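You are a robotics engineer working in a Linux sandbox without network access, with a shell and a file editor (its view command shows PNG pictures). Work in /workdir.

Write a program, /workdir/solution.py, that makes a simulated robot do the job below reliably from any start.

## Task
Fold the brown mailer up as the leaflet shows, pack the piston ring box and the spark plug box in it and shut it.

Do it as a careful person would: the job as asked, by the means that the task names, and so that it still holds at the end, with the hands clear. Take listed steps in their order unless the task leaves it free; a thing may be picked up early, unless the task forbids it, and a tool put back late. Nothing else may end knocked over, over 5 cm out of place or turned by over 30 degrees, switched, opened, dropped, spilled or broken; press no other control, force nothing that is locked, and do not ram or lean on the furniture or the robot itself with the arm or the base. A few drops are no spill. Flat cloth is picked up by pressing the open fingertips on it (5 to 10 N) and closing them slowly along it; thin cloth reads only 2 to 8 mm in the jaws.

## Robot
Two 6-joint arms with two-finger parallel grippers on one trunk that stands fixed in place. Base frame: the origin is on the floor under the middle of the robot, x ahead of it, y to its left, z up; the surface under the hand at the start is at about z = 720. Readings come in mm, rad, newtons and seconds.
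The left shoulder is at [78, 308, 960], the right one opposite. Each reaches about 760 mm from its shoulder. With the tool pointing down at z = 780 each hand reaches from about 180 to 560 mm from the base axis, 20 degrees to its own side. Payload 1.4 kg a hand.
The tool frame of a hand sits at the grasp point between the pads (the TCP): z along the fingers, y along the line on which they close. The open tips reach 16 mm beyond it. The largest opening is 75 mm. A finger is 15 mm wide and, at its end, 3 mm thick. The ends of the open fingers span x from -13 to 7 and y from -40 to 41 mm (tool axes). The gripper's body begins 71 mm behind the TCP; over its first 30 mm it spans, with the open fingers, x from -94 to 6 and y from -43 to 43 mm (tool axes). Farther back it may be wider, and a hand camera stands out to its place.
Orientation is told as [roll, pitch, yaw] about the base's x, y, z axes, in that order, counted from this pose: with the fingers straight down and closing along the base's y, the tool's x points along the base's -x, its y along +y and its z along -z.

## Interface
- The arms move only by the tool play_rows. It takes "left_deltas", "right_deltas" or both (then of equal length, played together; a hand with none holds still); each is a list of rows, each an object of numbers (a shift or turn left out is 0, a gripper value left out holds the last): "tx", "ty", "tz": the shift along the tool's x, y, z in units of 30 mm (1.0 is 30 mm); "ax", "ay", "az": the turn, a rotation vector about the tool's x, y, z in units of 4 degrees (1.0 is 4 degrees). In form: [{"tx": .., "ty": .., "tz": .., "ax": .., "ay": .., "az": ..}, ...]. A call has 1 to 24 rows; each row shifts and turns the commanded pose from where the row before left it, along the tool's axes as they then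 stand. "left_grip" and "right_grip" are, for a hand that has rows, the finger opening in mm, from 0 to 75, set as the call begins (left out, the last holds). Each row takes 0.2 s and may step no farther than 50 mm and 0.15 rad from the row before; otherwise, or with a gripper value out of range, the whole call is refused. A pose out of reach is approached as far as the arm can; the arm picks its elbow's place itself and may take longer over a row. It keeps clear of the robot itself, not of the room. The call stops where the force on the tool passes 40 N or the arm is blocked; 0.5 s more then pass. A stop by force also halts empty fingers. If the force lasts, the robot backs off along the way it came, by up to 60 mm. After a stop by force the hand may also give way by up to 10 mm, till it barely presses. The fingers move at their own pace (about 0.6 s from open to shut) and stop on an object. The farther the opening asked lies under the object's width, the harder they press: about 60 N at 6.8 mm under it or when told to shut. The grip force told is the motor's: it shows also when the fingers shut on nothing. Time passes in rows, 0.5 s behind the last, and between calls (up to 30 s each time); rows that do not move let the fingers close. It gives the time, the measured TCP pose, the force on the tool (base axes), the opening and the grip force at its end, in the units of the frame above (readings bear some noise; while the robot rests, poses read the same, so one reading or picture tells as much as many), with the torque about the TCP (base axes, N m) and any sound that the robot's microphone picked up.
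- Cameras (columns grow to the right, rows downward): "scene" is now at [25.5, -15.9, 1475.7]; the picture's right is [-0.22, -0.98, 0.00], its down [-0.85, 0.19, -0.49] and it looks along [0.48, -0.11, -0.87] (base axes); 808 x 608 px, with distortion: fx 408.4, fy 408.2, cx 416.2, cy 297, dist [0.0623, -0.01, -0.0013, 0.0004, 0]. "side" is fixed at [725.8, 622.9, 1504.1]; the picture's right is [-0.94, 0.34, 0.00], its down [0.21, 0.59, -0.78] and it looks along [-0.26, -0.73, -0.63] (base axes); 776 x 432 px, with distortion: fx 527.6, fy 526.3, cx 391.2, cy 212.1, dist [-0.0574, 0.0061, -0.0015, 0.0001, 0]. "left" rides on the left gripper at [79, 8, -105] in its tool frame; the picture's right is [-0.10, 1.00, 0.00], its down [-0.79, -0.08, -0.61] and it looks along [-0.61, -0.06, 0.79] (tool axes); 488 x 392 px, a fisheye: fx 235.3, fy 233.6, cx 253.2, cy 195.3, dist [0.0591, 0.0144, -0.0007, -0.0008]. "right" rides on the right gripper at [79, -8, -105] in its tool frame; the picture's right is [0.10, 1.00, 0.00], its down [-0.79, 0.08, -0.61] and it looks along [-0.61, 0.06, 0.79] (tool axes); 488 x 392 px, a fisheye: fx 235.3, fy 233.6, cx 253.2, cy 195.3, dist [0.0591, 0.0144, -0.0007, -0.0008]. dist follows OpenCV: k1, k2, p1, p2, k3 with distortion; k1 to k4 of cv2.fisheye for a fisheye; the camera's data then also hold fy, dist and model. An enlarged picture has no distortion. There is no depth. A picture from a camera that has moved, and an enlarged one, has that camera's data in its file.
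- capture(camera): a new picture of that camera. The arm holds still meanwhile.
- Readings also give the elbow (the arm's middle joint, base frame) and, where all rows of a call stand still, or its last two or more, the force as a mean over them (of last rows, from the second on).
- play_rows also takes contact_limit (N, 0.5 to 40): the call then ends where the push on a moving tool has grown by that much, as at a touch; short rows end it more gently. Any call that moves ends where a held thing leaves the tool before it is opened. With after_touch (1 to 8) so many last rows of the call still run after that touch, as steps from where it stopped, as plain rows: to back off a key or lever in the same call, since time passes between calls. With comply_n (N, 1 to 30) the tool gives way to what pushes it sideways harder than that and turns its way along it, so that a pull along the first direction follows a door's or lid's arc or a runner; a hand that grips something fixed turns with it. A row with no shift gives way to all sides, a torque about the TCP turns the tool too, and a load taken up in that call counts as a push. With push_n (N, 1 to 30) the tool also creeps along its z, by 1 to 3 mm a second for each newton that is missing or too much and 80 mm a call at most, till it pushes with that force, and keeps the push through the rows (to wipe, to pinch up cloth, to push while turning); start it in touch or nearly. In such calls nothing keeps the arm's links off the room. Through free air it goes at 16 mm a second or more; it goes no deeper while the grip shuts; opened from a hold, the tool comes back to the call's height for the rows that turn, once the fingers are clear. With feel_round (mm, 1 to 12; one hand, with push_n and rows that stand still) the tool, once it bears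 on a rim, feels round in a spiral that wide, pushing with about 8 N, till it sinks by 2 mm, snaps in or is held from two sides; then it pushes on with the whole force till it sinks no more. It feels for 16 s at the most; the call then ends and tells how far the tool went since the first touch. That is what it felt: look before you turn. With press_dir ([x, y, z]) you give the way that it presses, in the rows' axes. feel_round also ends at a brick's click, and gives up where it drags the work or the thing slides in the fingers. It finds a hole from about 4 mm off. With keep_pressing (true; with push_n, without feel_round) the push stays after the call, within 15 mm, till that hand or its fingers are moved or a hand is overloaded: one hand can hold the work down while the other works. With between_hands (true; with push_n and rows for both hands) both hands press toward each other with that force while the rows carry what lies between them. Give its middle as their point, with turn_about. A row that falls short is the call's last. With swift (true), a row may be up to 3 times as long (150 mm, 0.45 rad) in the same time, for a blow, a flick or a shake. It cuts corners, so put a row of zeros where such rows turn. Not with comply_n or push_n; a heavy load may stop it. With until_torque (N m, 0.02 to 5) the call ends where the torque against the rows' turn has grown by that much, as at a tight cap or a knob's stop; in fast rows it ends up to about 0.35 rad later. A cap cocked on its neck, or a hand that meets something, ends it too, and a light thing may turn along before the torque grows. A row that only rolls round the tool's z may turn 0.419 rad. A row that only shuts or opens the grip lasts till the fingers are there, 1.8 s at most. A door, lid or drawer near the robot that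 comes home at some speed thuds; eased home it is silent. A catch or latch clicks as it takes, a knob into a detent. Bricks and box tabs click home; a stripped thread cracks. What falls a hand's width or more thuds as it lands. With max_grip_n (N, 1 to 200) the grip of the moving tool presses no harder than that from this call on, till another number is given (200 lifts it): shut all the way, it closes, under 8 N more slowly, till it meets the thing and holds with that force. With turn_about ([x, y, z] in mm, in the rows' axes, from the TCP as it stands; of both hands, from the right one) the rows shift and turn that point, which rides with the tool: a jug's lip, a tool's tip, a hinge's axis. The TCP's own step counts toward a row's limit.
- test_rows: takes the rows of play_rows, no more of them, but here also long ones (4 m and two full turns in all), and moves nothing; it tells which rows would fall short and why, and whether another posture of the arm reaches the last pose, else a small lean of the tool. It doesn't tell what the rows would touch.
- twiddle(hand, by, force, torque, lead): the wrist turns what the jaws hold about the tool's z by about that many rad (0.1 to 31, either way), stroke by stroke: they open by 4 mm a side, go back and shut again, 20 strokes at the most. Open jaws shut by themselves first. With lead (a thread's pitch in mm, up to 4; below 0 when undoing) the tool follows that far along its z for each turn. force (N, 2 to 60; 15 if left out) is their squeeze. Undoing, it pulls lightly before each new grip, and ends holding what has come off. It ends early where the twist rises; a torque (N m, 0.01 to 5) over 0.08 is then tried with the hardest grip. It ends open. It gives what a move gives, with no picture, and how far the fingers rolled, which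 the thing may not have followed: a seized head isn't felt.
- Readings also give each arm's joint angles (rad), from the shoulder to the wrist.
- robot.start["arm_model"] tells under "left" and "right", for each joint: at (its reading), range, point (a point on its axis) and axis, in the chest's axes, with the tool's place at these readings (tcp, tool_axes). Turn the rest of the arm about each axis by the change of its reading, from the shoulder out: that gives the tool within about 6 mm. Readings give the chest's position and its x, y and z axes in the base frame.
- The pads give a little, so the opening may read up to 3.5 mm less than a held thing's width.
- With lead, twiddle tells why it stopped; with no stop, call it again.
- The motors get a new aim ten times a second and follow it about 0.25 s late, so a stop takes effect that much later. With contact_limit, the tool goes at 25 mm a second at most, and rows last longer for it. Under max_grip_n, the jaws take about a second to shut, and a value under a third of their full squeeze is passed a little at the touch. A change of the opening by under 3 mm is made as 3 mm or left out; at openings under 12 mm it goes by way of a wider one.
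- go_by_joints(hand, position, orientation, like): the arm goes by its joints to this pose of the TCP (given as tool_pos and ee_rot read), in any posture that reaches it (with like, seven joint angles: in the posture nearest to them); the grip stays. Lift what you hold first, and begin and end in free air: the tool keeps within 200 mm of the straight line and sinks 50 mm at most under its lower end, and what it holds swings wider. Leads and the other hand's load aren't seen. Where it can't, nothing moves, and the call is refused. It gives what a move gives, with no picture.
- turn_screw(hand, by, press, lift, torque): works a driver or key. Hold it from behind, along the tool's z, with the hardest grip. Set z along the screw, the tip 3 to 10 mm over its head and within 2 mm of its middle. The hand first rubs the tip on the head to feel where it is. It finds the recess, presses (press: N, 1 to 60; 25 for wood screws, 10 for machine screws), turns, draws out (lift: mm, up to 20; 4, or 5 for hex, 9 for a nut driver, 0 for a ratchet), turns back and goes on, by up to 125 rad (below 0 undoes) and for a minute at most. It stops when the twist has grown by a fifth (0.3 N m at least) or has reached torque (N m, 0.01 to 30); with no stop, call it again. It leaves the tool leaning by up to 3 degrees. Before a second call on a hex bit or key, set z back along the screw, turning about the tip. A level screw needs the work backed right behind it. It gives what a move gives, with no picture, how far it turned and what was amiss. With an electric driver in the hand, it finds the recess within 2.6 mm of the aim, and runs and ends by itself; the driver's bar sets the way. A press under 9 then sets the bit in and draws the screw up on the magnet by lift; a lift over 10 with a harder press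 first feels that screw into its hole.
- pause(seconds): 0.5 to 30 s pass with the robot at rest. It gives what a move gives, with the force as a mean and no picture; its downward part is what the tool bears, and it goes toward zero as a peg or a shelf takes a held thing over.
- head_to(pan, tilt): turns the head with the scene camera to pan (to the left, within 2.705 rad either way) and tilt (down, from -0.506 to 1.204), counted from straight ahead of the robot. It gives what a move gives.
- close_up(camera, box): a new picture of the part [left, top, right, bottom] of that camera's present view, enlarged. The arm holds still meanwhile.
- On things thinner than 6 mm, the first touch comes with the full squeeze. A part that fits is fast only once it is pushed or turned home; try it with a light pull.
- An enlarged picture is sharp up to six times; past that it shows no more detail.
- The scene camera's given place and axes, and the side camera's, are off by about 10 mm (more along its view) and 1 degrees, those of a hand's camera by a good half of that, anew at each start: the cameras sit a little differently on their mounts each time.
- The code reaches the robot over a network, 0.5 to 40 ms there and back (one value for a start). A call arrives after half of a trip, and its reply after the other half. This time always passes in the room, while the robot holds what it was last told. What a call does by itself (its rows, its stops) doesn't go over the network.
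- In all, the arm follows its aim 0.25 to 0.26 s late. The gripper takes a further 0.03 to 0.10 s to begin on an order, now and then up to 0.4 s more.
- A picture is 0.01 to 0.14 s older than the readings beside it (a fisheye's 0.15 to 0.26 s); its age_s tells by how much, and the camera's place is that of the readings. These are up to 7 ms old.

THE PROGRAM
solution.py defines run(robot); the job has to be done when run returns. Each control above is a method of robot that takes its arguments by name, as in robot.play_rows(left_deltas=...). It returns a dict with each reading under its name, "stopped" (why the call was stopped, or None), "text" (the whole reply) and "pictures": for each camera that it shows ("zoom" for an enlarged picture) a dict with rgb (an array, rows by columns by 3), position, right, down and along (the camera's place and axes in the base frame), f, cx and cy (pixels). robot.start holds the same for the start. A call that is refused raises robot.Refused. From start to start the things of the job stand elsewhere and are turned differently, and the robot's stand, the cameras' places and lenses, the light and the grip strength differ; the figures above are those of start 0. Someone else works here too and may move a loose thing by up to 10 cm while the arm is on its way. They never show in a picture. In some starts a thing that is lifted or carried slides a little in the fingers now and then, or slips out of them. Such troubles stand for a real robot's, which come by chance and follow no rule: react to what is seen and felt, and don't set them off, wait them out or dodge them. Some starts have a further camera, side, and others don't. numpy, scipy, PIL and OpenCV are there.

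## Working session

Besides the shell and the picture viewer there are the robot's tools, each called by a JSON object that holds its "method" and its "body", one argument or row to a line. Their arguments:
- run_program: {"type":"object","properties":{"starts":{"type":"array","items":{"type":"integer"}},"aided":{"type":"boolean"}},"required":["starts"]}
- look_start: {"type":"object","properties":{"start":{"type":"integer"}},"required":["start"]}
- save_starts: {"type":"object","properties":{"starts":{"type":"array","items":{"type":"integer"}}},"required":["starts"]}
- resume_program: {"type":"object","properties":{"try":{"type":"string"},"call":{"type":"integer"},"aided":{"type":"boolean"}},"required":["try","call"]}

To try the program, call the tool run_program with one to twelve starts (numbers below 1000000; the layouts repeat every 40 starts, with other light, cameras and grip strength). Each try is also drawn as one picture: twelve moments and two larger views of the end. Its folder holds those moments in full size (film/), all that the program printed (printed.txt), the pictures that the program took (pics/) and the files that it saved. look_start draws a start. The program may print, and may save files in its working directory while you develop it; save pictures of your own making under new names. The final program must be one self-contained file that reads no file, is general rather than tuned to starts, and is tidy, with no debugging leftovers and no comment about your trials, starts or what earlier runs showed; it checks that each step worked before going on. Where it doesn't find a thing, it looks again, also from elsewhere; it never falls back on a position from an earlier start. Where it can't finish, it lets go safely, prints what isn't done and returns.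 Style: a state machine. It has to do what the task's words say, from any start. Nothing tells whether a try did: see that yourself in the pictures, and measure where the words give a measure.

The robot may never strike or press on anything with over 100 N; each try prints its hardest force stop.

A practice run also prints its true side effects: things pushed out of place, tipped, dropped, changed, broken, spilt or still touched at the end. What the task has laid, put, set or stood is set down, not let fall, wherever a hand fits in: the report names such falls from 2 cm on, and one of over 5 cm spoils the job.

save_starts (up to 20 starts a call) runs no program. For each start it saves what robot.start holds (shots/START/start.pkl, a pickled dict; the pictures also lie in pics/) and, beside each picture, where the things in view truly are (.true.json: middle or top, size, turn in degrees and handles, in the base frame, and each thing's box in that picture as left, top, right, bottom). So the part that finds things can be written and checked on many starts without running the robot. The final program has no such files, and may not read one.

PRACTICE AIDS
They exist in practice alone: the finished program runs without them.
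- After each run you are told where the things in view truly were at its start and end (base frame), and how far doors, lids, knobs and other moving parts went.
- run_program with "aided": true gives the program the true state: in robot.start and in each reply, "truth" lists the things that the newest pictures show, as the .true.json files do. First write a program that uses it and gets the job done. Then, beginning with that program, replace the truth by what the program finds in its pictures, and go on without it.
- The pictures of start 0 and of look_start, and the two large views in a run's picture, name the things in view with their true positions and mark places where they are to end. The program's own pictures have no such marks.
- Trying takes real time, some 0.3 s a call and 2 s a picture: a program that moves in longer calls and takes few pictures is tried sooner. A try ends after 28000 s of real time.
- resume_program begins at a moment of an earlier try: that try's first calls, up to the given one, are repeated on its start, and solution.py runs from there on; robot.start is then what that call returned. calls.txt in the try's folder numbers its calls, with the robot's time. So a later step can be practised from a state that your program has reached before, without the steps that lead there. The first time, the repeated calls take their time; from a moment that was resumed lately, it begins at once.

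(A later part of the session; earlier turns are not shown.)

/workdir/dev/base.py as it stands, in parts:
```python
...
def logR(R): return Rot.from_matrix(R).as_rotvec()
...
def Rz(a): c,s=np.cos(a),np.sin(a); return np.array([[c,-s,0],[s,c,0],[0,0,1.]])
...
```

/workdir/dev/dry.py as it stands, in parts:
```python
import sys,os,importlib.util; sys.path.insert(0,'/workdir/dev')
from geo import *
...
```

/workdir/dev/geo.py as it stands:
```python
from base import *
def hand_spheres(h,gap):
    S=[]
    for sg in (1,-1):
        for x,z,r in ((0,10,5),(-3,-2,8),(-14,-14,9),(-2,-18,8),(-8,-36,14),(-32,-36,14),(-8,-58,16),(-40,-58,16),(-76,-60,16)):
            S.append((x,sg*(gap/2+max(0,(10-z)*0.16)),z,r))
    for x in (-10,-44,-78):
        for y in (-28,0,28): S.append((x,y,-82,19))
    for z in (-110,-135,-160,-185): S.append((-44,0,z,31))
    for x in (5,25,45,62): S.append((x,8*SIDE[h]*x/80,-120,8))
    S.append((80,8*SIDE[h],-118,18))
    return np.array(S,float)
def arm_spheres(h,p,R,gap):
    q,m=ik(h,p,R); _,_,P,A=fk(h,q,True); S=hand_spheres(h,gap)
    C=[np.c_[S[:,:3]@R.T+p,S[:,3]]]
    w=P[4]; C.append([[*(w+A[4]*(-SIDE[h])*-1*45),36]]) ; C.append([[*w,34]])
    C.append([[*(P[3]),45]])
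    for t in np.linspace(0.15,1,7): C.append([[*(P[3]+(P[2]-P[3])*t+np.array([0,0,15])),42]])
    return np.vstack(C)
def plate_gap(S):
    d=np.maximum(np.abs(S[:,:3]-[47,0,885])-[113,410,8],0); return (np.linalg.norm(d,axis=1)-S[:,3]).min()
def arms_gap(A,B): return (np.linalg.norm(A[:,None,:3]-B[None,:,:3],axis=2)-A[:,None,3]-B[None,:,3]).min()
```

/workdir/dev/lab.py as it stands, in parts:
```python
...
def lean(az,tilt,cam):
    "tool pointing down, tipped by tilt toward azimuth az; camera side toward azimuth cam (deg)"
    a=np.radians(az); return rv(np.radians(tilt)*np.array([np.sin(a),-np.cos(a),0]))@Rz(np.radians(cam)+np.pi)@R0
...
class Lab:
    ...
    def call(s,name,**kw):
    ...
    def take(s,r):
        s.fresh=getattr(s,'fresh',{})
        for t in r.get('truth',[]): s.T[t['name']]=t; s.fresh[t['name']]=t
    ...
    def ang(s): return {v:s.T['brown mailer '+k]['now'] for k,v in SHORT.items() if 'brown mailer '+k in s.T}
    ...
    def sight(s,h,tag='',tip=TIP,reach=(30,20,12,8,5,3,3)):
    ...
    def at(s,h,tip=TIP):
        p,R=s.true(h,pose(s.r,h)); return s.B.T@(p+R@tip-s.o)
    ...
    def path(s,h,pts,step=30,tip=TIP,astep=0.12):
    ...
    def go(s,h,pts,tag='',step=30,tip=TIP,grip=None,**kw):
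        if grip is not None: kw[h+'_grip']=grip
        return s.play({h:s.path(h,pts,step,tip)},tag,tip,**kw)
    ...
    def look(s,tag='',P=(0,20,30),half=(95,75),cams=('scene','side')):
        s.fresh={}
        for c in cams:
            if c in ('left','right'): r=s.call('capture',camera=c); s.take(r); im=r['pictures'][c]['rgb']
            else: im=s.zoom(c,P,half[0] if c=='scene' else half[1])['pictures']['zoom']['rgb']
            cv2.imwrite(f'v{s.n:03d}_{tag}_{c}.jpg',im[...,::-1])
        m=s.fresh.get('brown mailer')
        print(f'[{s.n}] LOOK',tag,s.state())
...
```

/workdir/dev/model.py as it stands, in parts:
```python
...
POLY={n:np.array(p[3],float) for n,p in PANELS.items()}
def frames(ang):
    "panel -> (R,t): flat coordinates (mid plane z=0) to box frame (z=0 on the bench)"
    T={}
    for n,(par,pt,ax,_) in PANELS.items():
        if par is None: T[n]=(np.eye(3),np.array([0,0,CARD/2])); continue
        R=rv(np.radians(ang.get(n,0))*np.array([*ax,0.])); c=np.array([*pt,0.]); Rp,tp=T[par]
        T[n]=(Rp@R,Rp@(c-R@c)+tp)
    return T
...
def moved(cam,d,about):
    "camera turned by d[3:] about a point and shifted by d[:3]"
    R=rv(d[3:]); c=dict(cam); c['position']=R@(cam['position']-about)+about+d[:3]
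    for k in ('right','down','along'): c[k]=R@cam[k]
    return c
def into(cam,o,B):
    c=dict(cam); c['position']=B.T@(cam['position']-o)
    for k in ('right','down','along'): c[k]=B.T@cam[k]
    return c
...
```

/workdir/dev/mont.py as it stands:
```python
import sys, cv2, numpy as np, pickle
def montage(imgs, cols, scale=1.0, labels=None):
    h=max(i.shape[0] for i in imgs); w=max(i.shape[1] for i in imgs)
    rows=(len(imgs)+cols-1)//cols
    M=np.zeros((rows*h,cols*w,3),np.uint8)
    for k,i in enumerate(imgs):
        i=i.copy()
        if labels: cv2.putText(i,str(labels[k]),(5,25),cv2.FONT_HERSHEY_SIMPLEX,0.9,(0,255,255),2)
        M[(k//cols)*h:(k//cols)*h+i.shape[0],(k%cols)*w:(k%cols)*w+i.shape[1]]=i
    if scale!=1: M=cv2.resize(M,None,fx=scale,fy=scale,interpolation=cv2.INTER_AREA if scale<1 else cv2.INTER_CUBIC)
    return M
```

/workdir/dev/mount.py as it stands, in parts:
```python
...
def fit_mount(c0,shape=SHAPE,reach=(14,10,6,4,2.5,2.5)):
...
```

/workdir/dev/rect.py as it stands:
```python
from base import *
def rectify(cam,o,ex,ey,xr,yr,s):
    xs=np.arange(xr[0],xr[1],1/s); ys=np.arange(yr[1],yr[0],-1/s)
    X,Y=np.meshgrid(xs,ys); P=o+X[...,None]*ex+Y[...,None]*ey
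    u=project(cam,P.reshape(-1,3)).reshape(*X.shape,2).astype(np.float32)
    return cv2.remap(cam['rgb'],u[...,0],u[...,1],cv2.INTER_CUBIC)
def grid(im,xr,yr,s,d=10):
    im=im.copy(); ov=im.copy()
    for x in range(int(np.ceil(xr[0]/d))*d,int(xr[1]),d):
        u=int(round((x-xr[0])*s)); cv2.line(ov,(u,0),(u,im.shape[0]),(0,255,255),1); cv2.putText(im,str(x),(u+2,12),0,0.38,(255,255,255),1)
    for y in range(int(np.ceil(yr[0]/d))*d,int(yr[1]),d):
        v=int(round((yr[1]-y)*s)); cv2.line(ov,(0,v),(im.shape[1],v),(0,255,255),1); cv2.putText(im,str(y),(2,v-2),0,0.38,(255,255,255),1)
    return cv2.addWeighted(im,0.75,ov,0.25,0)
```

```bash
cd /workdir; tail -12 runs/019_start23/calls.txt | cut -c1-100; sed -n 17,22p runs/020_start23/calls.txt | cut -c1-100; cat > solution.py <<'E'
import sys,os
sys.path.insert(0,'/workdir/dev')
from lab import *
def run(robot):
    L=Lab(robot,'019_start23',12); y=27
    R=lean(180,10,270); tip=np.array([0,37.5*np.sign(R[0,1]),15.5])
    def edge(tag):
        r=L.call('capture',camera='right'); L.take(r); a=L.ang(); Q,t=frames(a)['ri']
        print(tag,r.get('clock'),'edge',(Q@[207.8,0,0]+t).round(2).tolist(),'tip',L.at('right',tip),[a[k] for k in('ro','rt','ri')],L.B.T@L.r['right_ft_force'])
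    L.go('right',[((207,y,12),R,(-6,0,1))],None,step=5,tip=tip); edge('up')
    for k in range(4):
        L.call('pause',seconds=1.5); edge('wait')
    for x,z,f in ((205,25,6),(200,40,5),(190,55,4),(176,68,3)):
        L.go('right',[((x,y,z),R,(-f,0,1))],None,step=8,tip=tip); edge('up')
E
```

```text
15 15.6 s play_rows
16 15.7 s capture
17 16.4 s play_rows
18 16.5 s capture
19 17.5 s play_rows
20 17.5 s capture
21 18.5 s play_rows
22 18.5 s capture
23 19.5 s play_rows
24 19.5 s capture
25 19.6 s close_up
26 19.6 s close_up
17 16.4 s play_rows
18 16.5 s capture
19 18.2 s play_rows
20 18.2 s close_up
21 19.2 s play_rows
22 19.2 s close_up
```

{"method": "resume_program", "body": {
  "try": "019_start23",
  "call": 12,
  "aided": true
}}

```text
start 23: the program ran to its end; ended at 27 s after 18 calls; force stops 0; side effects: spares mailer is still touched; picture: runs/021_start23/film.png
truly, at the start (base frame, mm): brown mailer middle [436.0, -73.0, 721.0], turned -120.0 degrees; piston ring box middle [449.0, 199.0, 728.0], turned -178.0 degrees; brown mailer inside top [439.0, -74.0, 723.0], turned -120.0 degrees; spark plug box middle [374.0, 113.0, 730.0], turned -123.0 degrees; brown mailer right front ear middle [316.0, -124.0, 721.0], turned to -0.0 degrees (shut 90.0, open 0.0); brown mailer right outer wall middle [379.0, -173.0, 721.0], turned to -0.0 degrees (shut 90.0, open 0.0); brown mailer right wall top middle [362.0, -201.0, 721.0], turned to -0.0 degrees (shut 90.0, open 0.0); brown mailer right inner wall middle [346.0, -229.0, 721.0], turned to -0.0 degrees (shut 90.0, open 0.0); brown mailer front wall middle [367.0, -33.0, 721.0], turned to 0.0 degrees (shut 90.0, open 0.0); brown mailer right back ear middle [452.0,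 -202.0, 721.0], turned to 0.0 degrees (shut 90.0, open 0.0); brown mailer back wall middle [506.0, -112.0, 721.0], turned to -0.0 degrees (shut 90.0, open 0.0); brown mailer left front ear middle [420.0, 57.0, 721.0], turned to -0.0 degrees (shut 90.0, open 0.0); lapping stick middle [350.0, -370.0, 729.0], turned -127.0 degrees; brown mailer right lid wing middle [526.0, -235.0, 721.0], turned to 0.0 degrees (shut 90.0, open 0.0); brown mailer left outer wall middle [493.0, 28.0, 721.0], turned to -0.0 degrees (shut 90.0, open 0.0); brown mailer lid middle [573.0, -151.0, 721.0], turned to -0.0 degrees (shut 90.0, open 0.0)
truly, at the end (base frame, mm): brown mailer middle [436.0, -72.0, 721.0], turned -120.0 degrees; piston ring box middle [449.0, 199.0, 728.0], turned -178.0 degrees; brown mailer inside top [440.0, -74.0, 723.0], turned -120.0 degrees; spark plug box middle [374.0, 113.0, 730.0], turned -123.0 degrees; brown mailer left outer wall middle [494.0, 28.0, 722.0], turned to 0.0 degrees (shut 90.0, open 0.0); brown mailer left back ear middle [556.0, -21.0, 722.0], turned to 0.0 degrees (shut 90.0, open 0.0); brown mailer back wall middle [506.0, -112.0, 721.0], turned to 0.0 degrees (shut 90.0, open 0.0); brown mailer left wall top middle [510.0, 56.0, 722.0], turned to -0.0 degrees (shut 90.0, open 0.0); brown mailer right outer wall middle [379.0, -173.0, 722.0], turned to 0.0 degrees (shut 90.0, open 0.0); brown mailer right wall top middle [362.0, -201.0, 722.0], turned to 7.5 degrees (shut 90.0, open 0.0); brown mailer right inner wall middle [347.0, -229.0, 725.0], turned to -1.6 degrees (shut 90.0, open 0.0); brown mailer right back ear middle [452.0, -202.0, 722.0], turned to 0.0 degrees (shut 90.0, open 0.0); brown mailer left front ear middle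 [420.0, 57.0, 722.0], turned to 0.0 degrees (shut 90.0, open 0.0); brown mailer front wall middle [367.0, -33.0, 722.0], turned to 0.0 degrees (shut 90.0, open 0.0); brown mailer left inner wall middle [526.0, 84.0, 722.0], turned to -0.0 degrees (shut 90.0, open 0.0); brown mailer right front ear middle [316.0, -124.0, 722.0], turned to 0.0 degrees (shut 90.0, open 0.0)
truly, parts that move: brown mailer right front ear turns from 90 (shut) to 0 (open) degrees: -0 at the start, -0 to -0 on the way, 0 at the end; brown mailer right outer wall turns from 90 (shut) to 0 (open) degrees: -0 at the start, -0 to 10.2 on the way, 0 at the end; brown mailer right wall top turns from 90 (shut) to 0 (open) degrees: -0 at the start, -0 to 22.4 on the way, 7.5 at the end; brown mailer right inner wall turns from 90 (shut) to 0 (open) degrees: -0 at the start, -1.6 to 14.8 on the way, -1.6 at the end; brown mailer front wall turns from 90 (shut) to 0 (open) degrees: 0 at the start, 0 to 0 on the way, 0 at the end; brown mailer right back ear turns from 90 (shut) to 0 (open) degrees: 0 at the start, 0 to 0 on the way, 0 at the end; brown mailer back wall turns from 90 (shut) to 0 (open) degrees: -0 at the start, -0 to -0 on the way, 0 at the end; brown mailer left front ear turns from 90 (shut) to 0 (open) degrees: -0 at the start, -0 to -0 on the way, 0 at the end
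up None edge [207.45, 0.0, 9.95] tip [206.6  28.5   8.4] [2.3, 1.9, 1.6] [ 7.2  1.  -0.4]
wait None edge [207.44, 0.0, 10.05] tip [206.6  28.5   8.4] [2.3, 1.9, 1.7] [ 5.9  0.4 -1.5]
wait None edge [207.43, 0.0, 10.16] tip [206.5  28.4   8.6] [2.3, 2.0, 1.7] [ 6.   0.8 -0.3]
wait None edge [207.4, 0.0, 10.37] tip [206.5  28.5   8.7] [2.3, 2.1, 1.8] [ 6.9  0.4 -0.8]
wait None edge [207.39, 0.0, 10.46] tip [206.4  28.5   8.8] [2.3, 2.1, 1.9] [ 6.5  1.6 -0.7]
up None edge [204.25, 0.0, 25.36] tip [203.6  28.7  23.3] [3.5, 8.3, 7.9] [ 5.6 -1.9  0.5]
up None edge [199.03, 0.0, 40.32] tip [198.5  28.9  37.7] [7.8, 11.7, 11.1] [ 4.3 -0.2 -0.1]
up None edge [187.62, 0.0, 56.93] tip [187.6  29.3  53.8] [10.2, 22.4, 14.8] [ 4.3 -1.4  0.6]
up None edge [207.44, 0.0, 8.08] tip [161.8  33.   68.2] [0.0, 7.5, -1.6] [ 0.4 -0.5 -0.3]
```

```bash
cd /workdir
cat > solution.py <<'E'
import sys,os
sys.path.insert(0,'/workdir/dev')
from lab import *
def run(robot):
    L=Lab(robot,'021_start23',30); y=0
    R=lean(180,40,270)
    def to(pts,tag,**k):
        L.go('right',[((x,y,z),R,(-f,0,0)) for x,z,f in pts],None,step=15,**k); L.look(tag,cams=('scene',),P=(100,0,40),half=(60,60)); print('    at',L.at('right'),L.B.T@L.r['right_ft_force'])
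    L.go('right',[((225,y,50),R),((220,y,12),R)],'out',grip=0); L.sight('right')
    to([(218,2,0),(200,3,1)],'under')
    to([(175,22,1),(140,28,1)],'in')
    for x in (115,86,70,55,35):
        to([(x,42,1.5)],f'push{x}')
        to([(135,35,0)],f'rel{x}')
E
```

```text
(no output)
```

{"method": "resume_program", "body": {
  "try": "021_start23",
  "call": 30,
  "aided": true
}}

```text
start 23: the program ran to its end; ended at 47 s after 26 calls; force stops 0; side effects: spares mailer is still touched; picture: runs/022_start23/film.png
truly, at the start (base frame, mm): brown mailer middle [436.0, -73.0, 721.0], turned -120.0 degrees; piston ring box middle [449.0, 199.0, 728.0], turned -178.0 degrees; brown mailer inside top [439.0, -74.0, 723.0], turned -120.0 degrees; spark plug box middle [374.0, 113.0, 730.0], turned -123.0 degrees; brown mailer right front ear middle [316.0, -124.0, 721.0], turned to -0.0 degrees (shut 90.0, open 0.0); brown mailer right outer wall middle [379.0, -173.0, 721.0], turned to -0.0 degrees (shut 90.0, open 0.0); brown mailer right wall top middle [362.0, -201.0, 721.0], turned to -0.0 degrees (shut 90.0, open 0.0); brown mailer right inner wall middle [346.0, -229.0, 721.0], turned to -0.0 degrees (shut 90.0, open 0.0); brown mailer front wall middle [367.0, -33.0, 721.0], turned to 0.0 degrees (shut 90.0, open 0.0); brown mailer right back ear middle [452.0, -202.0, 721.0], turned to 0.0 degrees (shut 90.0, open 0.0); brown mailer back wall middle [506.0, -112.0, 721.0], turned to -0.0 degrees (shut 90.0, open 0.0); brown mailer left front ear middle [420.0, 57.0, 721.0], turned to -0.0 degrees (shut 90.0, open 0.0); lapping stick middle [350.0, -370.0, 729.0], turned -127.0 degrees; brown mailer right lid wing middle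 [526.0, -235.0, 721.0], turned to 0.0 degrees (shut 90.0, open 0.0); brown mailer left outer wall middle [493.0, 28.0, 721.0], turned to -0.0 degrees (shut 90.0, open 0.0); brown mailer lid middle [573.0, -151.0, 721.0], turned to -0.0 degrees (shut 90.0, open 0.0)
truly, at the end (base frame, mm): brown mailer middle [495.0, -1.0, 721.0], turned -141.0 degrees; piston ring box middle [449.0, 199.0, 728.0], turned -178.0 degrees; brown mailer inside top [498.0, -4.0, 723.0], turned -141.0 degrees; spark plug box middle [374.0, 113.0, 730.0], turned -123.0 degrees; brown mailer back wall middle [546.0, -62.0, 721.0], turned to 0.0 degrees (shut 90.0, open 0.0); brown mailer right inner wall middle [356.0, -115.0, 728.0], turned to 0.7 degrees (shut 90.0, open 0.0); brown mailer left outer wall middle [584.0, 73.0, 722.0], turned to 0.0 degrees (shut 90.0, open 0.0); brown mailer front wall middle [444.0, 61.0, 722.0], turned to 0.1 degrees (shut 90.0, open 0.0); brown mailer left back ear middle [626.0, 5.0, 722.0], turned to 0.1 degrees (shut 90.0, open 0.0); brown mailer right wall top middle [380.0, -95.0, 722.0], turned to 9.9 degrees (shut 90.0, open 0.0); brown mailer left front ear middle [526.0, 126.0, 722.0], turned to 0.0 degrees (shut 90.0, open 0.0); brown mailer right back ear middle [464.0, -128.0, 722.0], turned to 0.1 degrees (shut 90.0, open 0.0); brown mailer left wall top middle [610.0, 94.0, 722.0], turned to -0.0 degrees (shut 90.0, open 0.0); brown mailer right outer wall middle [406.0, -74.0, 721.0], turned to -0.0 degrees (shut 90.0, open 0.0); brown mailer lid middle [596.0, -123.0, 721.0], turned to -0.0 degrees (shut 90.0, open 0.0); brown mailer right front ear middle [364.0, -6.0, 722.0], turned to 0.1 degrees (shut 90.0, open 0.0)
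truly, parts that move: brown mailer right front ear turns from 90 (shut) to 0 (open) degrees: -0 at the start, -0 to 0.1 on the way, 0.1 at the end; brown mailer right outer wall turns from 90 (shut) to 0 (open) degrees: -0 at the start, -0 to 10.2 on the way, -0 at the end; brown mailer right wall top turns from 90 (shut) to 0 (open) degrees: -0 at the start, -0 to 22.4 on the way, 9.9 at the end; brown mailer right inner wall turns from 90 (shut) to 0 (open) degrees: -0 at the start, -1.8 to 14.8 on the way, 0.7 at the end; brown mailer front wall turns from 90 (shut) to 0 (open) degrees: 0 at the start, 0 to 0.1 on the way, 0.1 at the end; brown mailer right back ear turns from 90 (shut) to 0 (open) degrees: 0 at the start, 0 to 0.1 on the way, 0.1 at the end; brown mailer back wall turns from 90 (shut) to 0 (open) degrees: -0 at the start, -0 to -0 on the way, 0 at the end; brown mailer left front ear turns from 90 (shut) to 0 (open) degrees: -0 at the start, -0 to -0 on the way, 0 at the end
[31] out r: cmd[220.   0.  12.] at[221.    3.2  13.2] F[ 1.  -0.3  1.4] g0.0
[32] SIGHT  r tip [223.5   8.5  14.3] inl 216 / 291 rt=8 ri=-2 box [0. 0. 1.] -120.0 0
[34] LOOK under rt=6 ri=-2 box [0. 0. 1.] -120.0 0
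    at [209.7   3.2   4. ] [11.9  1.7  7.7]
[36] LOOK in rt=8 ri=-1 box [-28.4   3.2   2. ] -125.0 0
    at [182.  -13.7   3.6] [13.2 -0.9  1.6]
[38] LOOK push115 rt=11 ri=2 box [-46.9   5.2   1. ] -130.0 0
    at [160.4 -26.1  10.8] [14.  -1.3  0.5]
[40] LOOK rel115 rt=16 ri=5 box [-46.9   5.2   1. ] -130.0 0
    at [159.2 -26.2  18.2] [ 4.4 -2.3  1.7]
[42] LOOK push86 rt=15 ri=5 box [-72.   12.7   1. ] -134.0 0
    at [131.6 -34.1  18.2] [14.5 -4.5  4. ]
[44] LOOK rel86 ro=5 rt=16 ri=4 box [-72.   12.7   1. ] -134.0 0
    at [138.1  -3.6  30.3] [-0.2  0.9 -0.8]
[46] LOOK push70 rt=12 ri=2 box [-91.9  15.1   1. ] -141.0 0
    at [116.1 -24.2  15.3] [14.2 -2.3  3.2]
[48] LOOK rel70 rt=10 ri=1 box [-91.9  15.1   1. ] -141.0 0
    at [135.9  -2.   31.7] [-0.4  0.9 -0.1]
[50] LOOK push55 rt=10 ri=1 box [-91.9  15.1   1. ] -141.0 0
    at [50.1  0.6 49. ] [ 0.5 -0.7 -0.5]
[52] LOOK rel55 rt=10 ri=1 box [-91.   15.6   1. ] -141.0 0
    at [134.3   1.2  31.8] [-1.2  0.2 -0.6]
[54] LOOK push35 rt=10 ri=1 box [-91.   15.6   1. ] -141.0 0
    at [28.3  3.1 49.8] [ 0.8 -1.   0.4]
[56] LOOK rel35 rt=10 ri=1 box [-91.   15.6   1. ] -141.0 0
    at [133.5   1.6  31.9] [-0.1  0.5 -0.9]
```

```bash
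cd /workdir
cat > solution.py <<'E'
import sys,os
sys.path.insert(0,'/workdir/dev')
from lab import *
def run(robot):
    L=Lab(robot,'021_start23',30); y=27
    R=lean(180,30,270)
    def to(pts,tag,**k):
        L.go('right',[((x,y,z),R,(-f,0,0)) for x,z,f in pts],None,step=12,**k); L.look(tag,cams=('scene',),P=(100,0,40),half=(60,60)); print('    at',L.at('right'),L.B.T@L.r['right_ft_force'])
    L.go('right',[((225,y,50),R),((220,y,12),R)],'out',grip=0); L.sight('right')
    to([(214,2,0),(207,3,2)],'under')
    to([(203,22,3),(190,45,2),(172,60,1)],'up')
    to([(150,58,1)],'in')
    to([(125,42,1)],'in')
    for x in (105,86,70,55):
        to([(x,45,2)],f'push{x}')
        to([(x+30,45,0)],f'rel{x}')
    L.call('pause',seconds=10); L.look('wait',cams=('scene',))
    to([(55,45,2)],f'push'); L.call('pause',seconds=10); to([(100,45,0)],'rel')
E
```

```text
(no output)
```

{"method": "resume_program", "body": {
  "try": "021_start23",
  "call": 30,
  "aided": true
}}

```text
start 23: the program ran to its end; ended at 68 s after 33 calls; force stops 0; side effects: spares mailer is still touched; picture: runs/023_start23/film.png
truly, at the start (base frame, mm): brown mailer middle [436.0, -73.0, 721.0], turned -120.0 degrees; piston ring box middle [449.0, 199.0, 728.0], turned -178.0 degrees; brown mailer inside top [439.0, -74.0, 723.0], turned -120.0 degrees; spark plug box middle [374.0, 113.0, 730.0], turned -123.0 degrees; brown mailer right front ear middle [316.0, -124.0, 721.0], turned to -0.0 degrees (shut 90.0, open 0.0); brown mailer right outer wall middle [379.0, -173.0, 721.0], turned to -0.0 degrees (shut 90.0, open 0.0); brown mailer right wall top middle [362.0, -201.0, 721.0], turned to -0.0 degrees (shut 90.0, open 0.0); brown mailer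 right inner wall middle [346.0, -229.0, 721.0], turned to -0.0 degrees (shut 90.0, open 0.0); brown mailer front wall middle [367.0, -33.0, 721.0], turned to 0.0 degrees (shut 90.0, open 0.0); brown mailer right back ear middle [452.0, -202.0, 721.0], turned to 0.0 degrees (shut 90.0, open 0.0); brown mailer back wall middle [506.0, -112.0, 721.0], turned to -0.0 degrees (shut 90.0, open 0.0); brown mailer left front ear middle [420.0, 57.0, 721.0], turned to -0.0 degrees (shut 90.0, open 0.0); lapping stick middle [350.0, -370.0, 729.0], turned -127.0 degrees; brown mailer right lid wing middle [526.0, -235.0, 721.0], turned to 0.0 degrees (shut 90.0, open 0.0); brown mailer left outer wall middle [493.0, 28.0, 721.0], turned to -0.0 degrees (shut 90.0, open 0.0); brown mailer lid middle [573.0, -151.0, 721.0], turned to -0.0 degrees (shut 90.0, open 0.0)
truly, at the end (base frame, mm): brown mailer middle [437.0, -73.0, 721.0], turned -120.0 degrees; piston ring box middle [449.0, 199.0, 728.0], turned -178.0 degrees; brown mailer inside top [440.0, -75.0, 723.0], turned -120.0 degrees; spark plug box middle [374.0, 113.0, 730.0], turned -123.0 degrees; brown mailer right outer wall middle [379.0, -173.0, 722.0], turned to 0.0 degrees (shut 90.0, open 0.0); brown mailer right inner wall middle [356.0, -212.0, 753.0], turned to 0.1 degrees (shut 90.0, open 0.0); brown mailer left outer wall middle [494.0, 28.0, 722.0], turned to 0.0 degrees (shut 90.0, open 0.0); brown mailer right wall top middle [364.0, -199.0, 725.0], turned to 63.7 degrees (shut 90.0, open 0.0); brown mailer right back ear middle [453.0, -202.0, 722.0], turned to 0.0 degrees (shut 90.0, open 0.0); brown mailer left back ear middle [557.0, -21.0, 722.0], turned to 0.0 degrees (shut 90.0, open 0.0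); brown mailer back wall middle [506.0, -113.0, 721.0], turned to 0.0 degrees (shut 90.0, open 0.0); brown mailer left wall top middle [511.0, 56.0, 722.0], turned to -0.0 degrees (shut 90.0, open 0.0); brown mailer left front ear middle [421.0, 57.0, 722.0], turned to 0.0 degrees (shut 90.0, open 0.0); brown mailer right front ear middle [316.0, -124.0, 722.0], turned to 0.0 degrees (shut 90.0, open 0.0); brown mailer front wall middle [368.0, -33.0, 722.0], turned to 0.0 degrees (shut 90.0, open 0.0); brown mailer left inner wall middle [527.0, 84.0, 722.0], turned to -0.0 degrees (shut 90.0, open 0.0)
truly, parts that move: brown mailer right front ear turns from 90 (shut) to 0 (open) degrees: -0 at the start, -0 to -0 on the way, 0 at the end; brown mailer right outer wall turns from 90 (shut) to 0 (open) degrees: -0 at the start, -0 to 14.7 on the way, 0 at the end; brown mailer right wall top turns from 90 (shut) to 0 (open) degrees: -0 at the start, -0 to 123.3 on the way, 63.7 at the end; brown mailer right inner wall turns from 90 (shut) to 0 (open) degrees: -0 at the start, -1.6 to 13.5 on the way, 0.1 at the end; brown mailer front wall turns from 90 (shut) to 0 (open) degrees: 0 at the start, 0 to 0 on the way, 0 at the end; brown mailer right back ear turns from 90 (shut) to 0 (open) degrees: 0 at the start, 0 to 0 on the way, 0 at the end; brown mailer back wall turns from 90 (shut) to 0 (open) degrees: -0 at the start, -0 to -0 on the way, 0 at the end; brown mailer left front ear turns from 90 (shut) to 0 (open) degrees: -0 at the start, -0 to -0 on the way, 0 at the end
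[31] out r: cmd[220.  27.  12.] at[221.6  30.7  14.2] F[ 0.  -0.1  1.2] g0.0
[32] SIGHT  r tip [223.5  35.4  16.2] inl 333 / 412 rt=8 ri=-2 box [0. 0. 1.] -120.0 0
[34] LOOK under rt=7 ri=-1 box [0. 0. 1.] -120.0 0
    at [207.9  29.7   5.7] [ 3.1 -0.2  0.4]
[36] LOOK up ro=6 rt=44 ri=14 box [0. 0. 1.] -120.0 0
    at [175.   28.6  56.8] [1.9 0.4 0. ]
[38] LOOK in ro=15 rt=57 ri=12 box [0. 0. 1.] -120.0 0
    at [152.9  26.1  58.8] [ 2.8 -1.6  1.8]
[40] LOOK in ro=7 rt=106 ri=11 box [0. 0. 1.] -120.0 0
    at [125.9  25.6  44.9] [ 2.1 -1.4  1.1]
[42] LOOK push105 ro=9 rt=123 ri=9 box [0. 0. 1.] -120.0 0
    at [102.4  27.7  49.3] [ 2.8 -1.   0.3]
[44] LOOK rel105 ro=1 rt=105 ri=6 box [0. 0. 1.] -120.0 0
    at [134.3  27.1  43.8] [ 0.8 -0.2 -0.2]
[46] LOOK push86 rt=64 box [0. 0. 1.] -120.0 0
    at [78.5 28.2 52.9] [ 1.7 -1.5  0.9]
[48] LOOK rel86 rt=64 box [0. 0. 1.] -120.0 0
    at [114.5  26.4  41.9] [-0.5  1.  -0.9]
[50] LOOK push70 rt=64 box [0. 0. 1.] -120.0 0
    at [61.8 29.4 53.5] [ 1.2 -2.4  0.9]
[52] LOOK rel70 rt=64 box [0. 0. 1.] -120.0 0
    at [98.4 25.8 41.2] [ 0.   0.6 -0.4]
[54] LOOK push55 rt=64 box [0. 0. 1.] -120.0 0
    at [45.9 29.4 53.7] [ 1.4 -1.5  0.7]
[56] LOOK rel55 rt=64 box [0. 0. 1.] -120.0 0
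    at [82.8 26.8 41.6] [-1.5  1.  -0.8]
[58] LOOK wait rt=64 box [0.9 0.5 1. ] -120.0 0
[60] LOOK push rt=64 box [0.9 0.5 1. ] -120.0 0
    at [46.7 29.3 53.7] [ 1.4 -0.5  1.5]
[63] LOOK rel rt=64 box [0.4 1.4 1. ] -120.0 0
    at [100.5  26.9  40.8] [ 0.2  0.4 -0.1]
```

```bash
cd /workdir
cat > /tmp/a.py <<'E'
import sys; sys.path.insert(0,'/workdir/dev')
from model import *
from rect import rectify
from mont import montage
ims=[]; k=0.36
for s in range(30):
    r=pickle.load(open(f'shots/{s}/start.pkl','rb')); c=r['pictures']['side'] if 'side' in r['pictures'] else r['pictures']['scene']
    im=rectify(c,np.array([0,0,720.]),np.array([0,-1.,0]),np.array([1.,0,0]),(-380,520),(100,900),k)[...,::-1]
    im=(255*(im/255.)**.6).astype(np.uint8).copy()
    for P in POLY.values():
        Q=P@Rz(-np.pi/2)[:2,:2].T+[400,0]; cv2.polylines(im,[np.c_[(-Q[:,1]+380)*k,(900-Q[:,0])*k].astype(np.int32)],True,(0,255,0),1)
    ims.append(im)
cv2.imwrite('view/a.png',montage(ims,6,1,list(range(30))))
E
python3 /tmp/a.py
```

```text
(no output)
```

View /workdir/view/a.png

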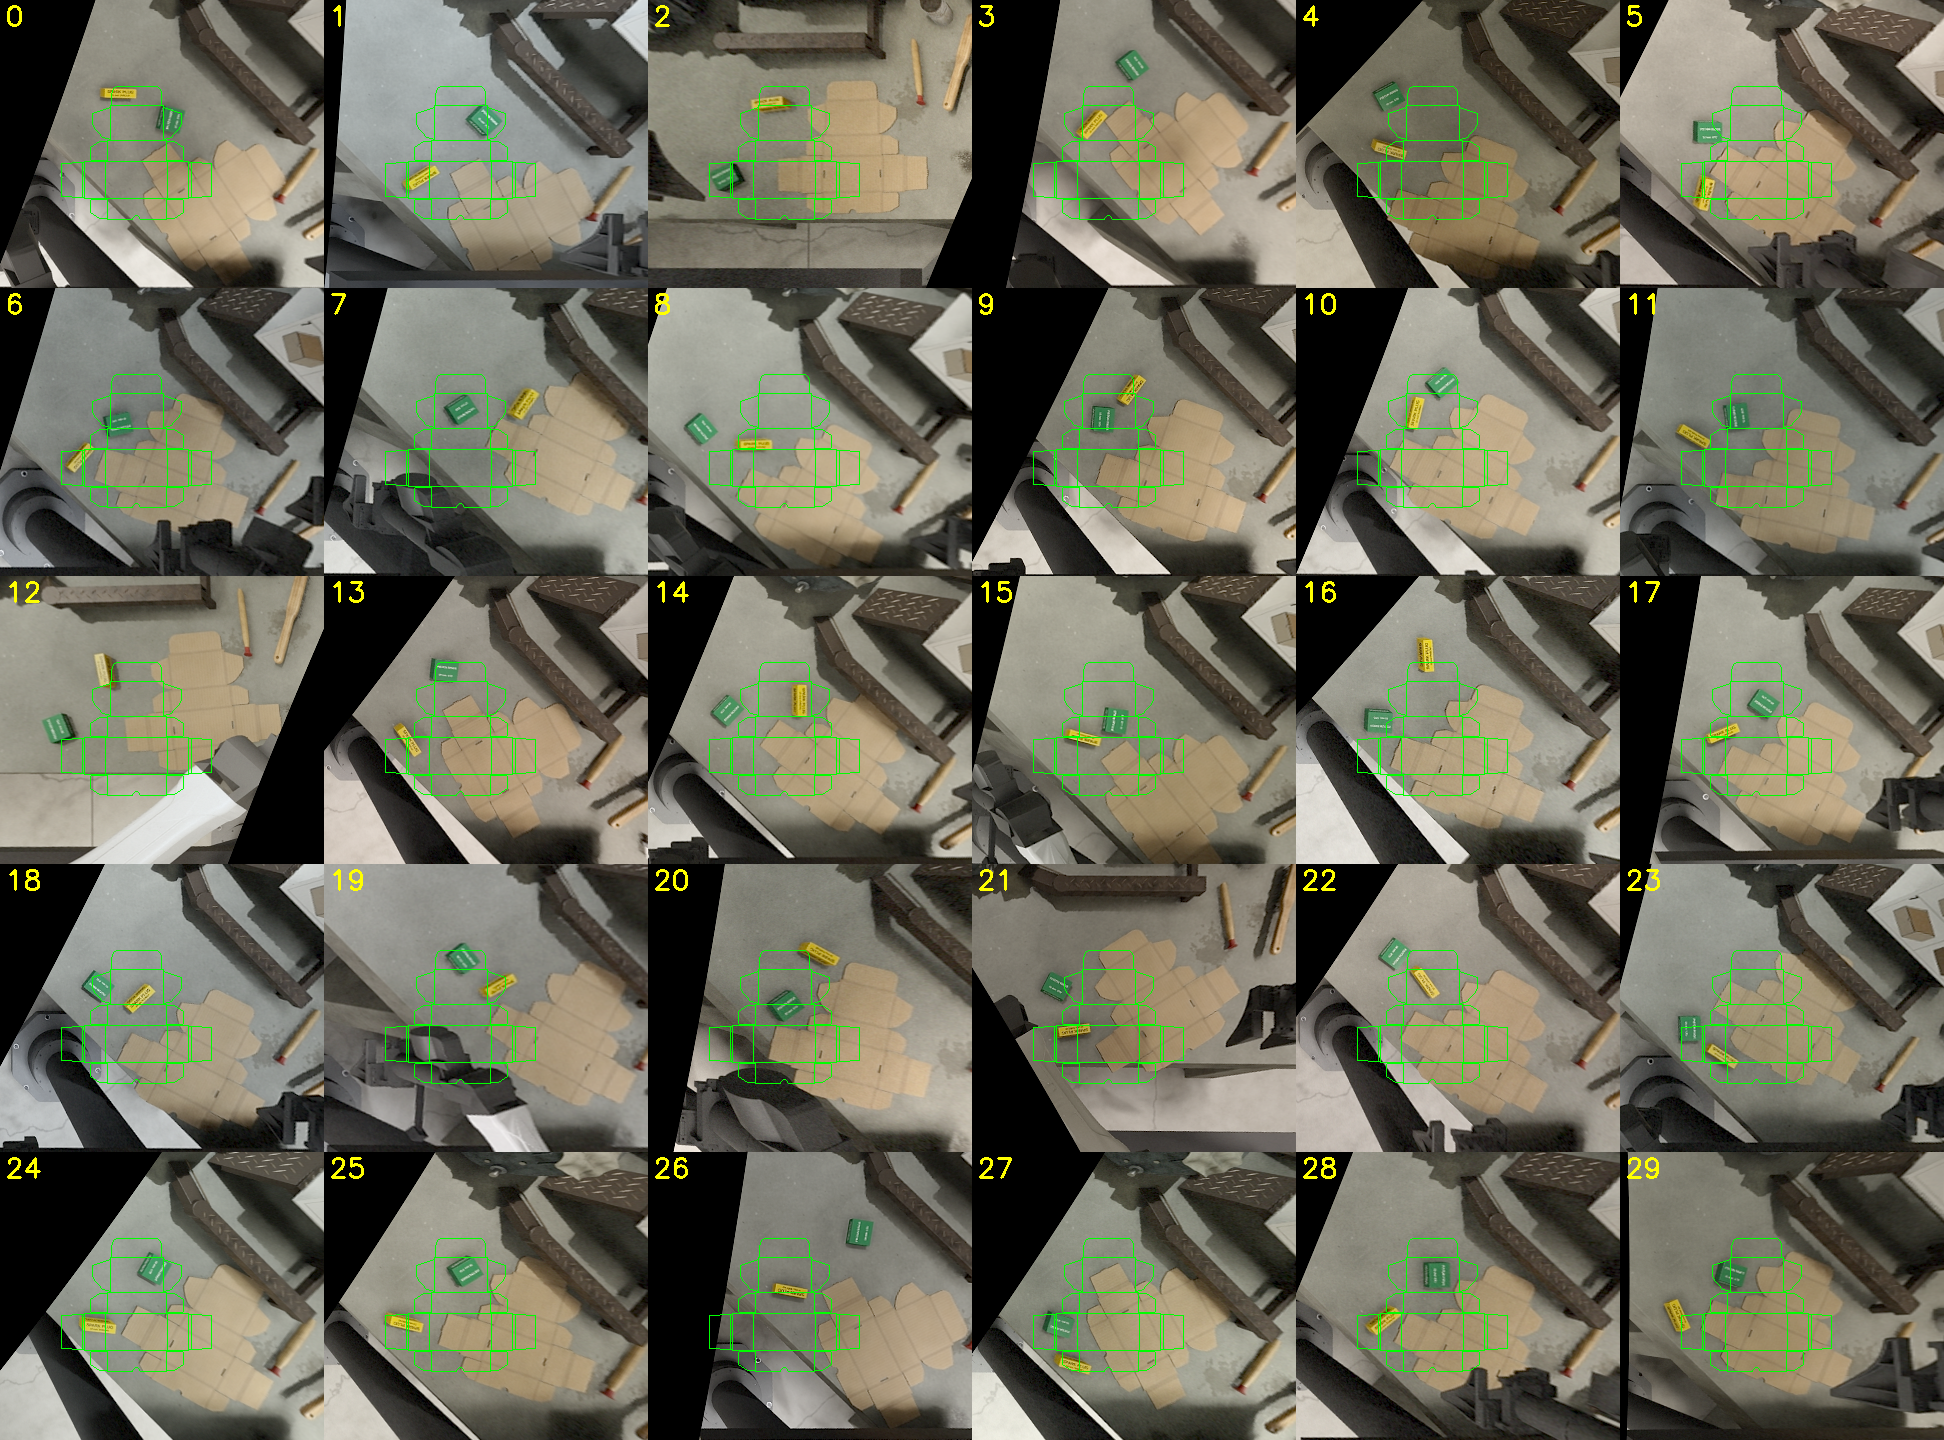

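```bash
cd /workdir
cd dev; cat > cal3.py <<'E'
from mount import *
from scipy.optimize import least_squares
np.set_printoptions(precision=2)
BAND=np.radians([.2,.75,.6,.5,.4,.45])
def grav(h,q):
    p,R,O,A=fk(h,q,True); M=[(1,(O[1]+O[2])/2,1.3),(2,(O[2]+O[3])/2,1.0),(3,(O[3]+O[4])/2,.45),(4,O[4],.4),(5,p+R@[-38,0,-110],.75)]
    return np.array([sum(np.cross(A[j],(c-O[j])/1000)[2]*-9.81*m for k,c,m in M if k>=j) for j in range(6)])
G=[]
for run in ('012_start23','012_start10'):
    obs=pickle.load(open(f'/workdir/runs/{run}/obs.pkl','rb'))
    for h in SIDE:
        O=obs[h]; D=[fit_mount(into(cam,p,R)) for q,(p,R),cam,pc,Rc,n,cmd in O]; d=np.median([x for x,f in D if f['inl']>60],0); rows=[]
        for q,(p,R),cam,pc,Rc,n,cmd in O:
            c=into(cam,p,R); c=moved(c,d,c['position']); Rt=Rc@np.c_[c['right'],c['down'],c['along']].T; pt=pc-Rt@c['position']; q=ik(h,p,R)[0]
            rows.append((q,np.clip((ik(h,*cmd)[0]-q)/BAND*2,-1,1),grav(h,q),pt,Rt))
        G.append((h,rows))
print(np.array([r[2] for r in G[0][1]])[:6])
def res(x,mode):
    out=[]
    for g,(h,rows) in enumerate(G):
        for q,s,t,pt,Rt in rows:
            dq=x[g*6:g*6+6].copy(); y=x[24:]
            if mode>0: dq+=y[:6]*t
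            if mode>1: dq-=y[6:12]*s
            if mode>2: dq+=y[12:18]*np.tanh(t/.1)
            p,R=fk(h,q+np.radians(dq)); out.append(np.r_[pt+Rt@[0,0,15]-p-R@[0,0,15],logR(Rt@R.T)*57.3*3])
    return np.r_[np.ravel(out),x[24:]*.1]
for mode in range(4):
    s=least_squares(res,np.zeros(42),args=(mode,)); E=s.fun[:-18].reshape(-1,6)/[1,1,1,3,3,3]
    print(mode,np.sqrt((E**2).mean(0)),'\n',s.x[24:].reshape(3,6)[:mode])
print(s.x[:24].reshape(4,6))
E
python3 cal3.py
```

```text
[[ 0.   12.76  5.69  0.63  0.15 -0.  ]
 [ 0.   13.03  5.42  0.37 -0.06  0.01]
 [ 0.   13.11  5.45  0.37 -0.01  0.01]
 [ 0.   12.55  5.43  0.39 -0.1   0.01]
 [ 0.   11.28  5.42  0.47 -0.04  0.  ]
 [ 0.   12.15  5.32  0.7  -0.09  0.02]]
0 [2.55 3.45 2.02 0.39 0.53 0.75] 
 []
1 [2.14 2.83 2.06 0.45 0.44 0.74] 
 [[ 0.    0.06  0.41  0.57  4.19 10.71]]
2 [2.04 2.5  1.68 0.41 0.4  0.42] 
 [[0.   0.11 0.32 0.54 3.96 9.32]
 [0.2  0.22 0.23 0.22 0.1  0.65]]
3 [2.04 2.47 1.66 0.42 0.39 0.41] 
 [[ 0.    0.11  0.35  0.81  7.74 -0.19]
 [ 0.2   0.22  0.23  0.22  0.12  0.65]
 [ 0.    0.   -0.   -0.14 -0.65  1.2 ]]
[[ 1.91 -2.59  0.95 -4.94  2.55 -3.13]
 [ 0.36 -3.81  2.8  -5.75 -1.9  -2.14]
 [-1.23 -1.07 -0.08 -0.65 -2.04 -0.42]
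 [ 0.71 -2.24  0.37 -2.77 -0.12  0.17]]
```

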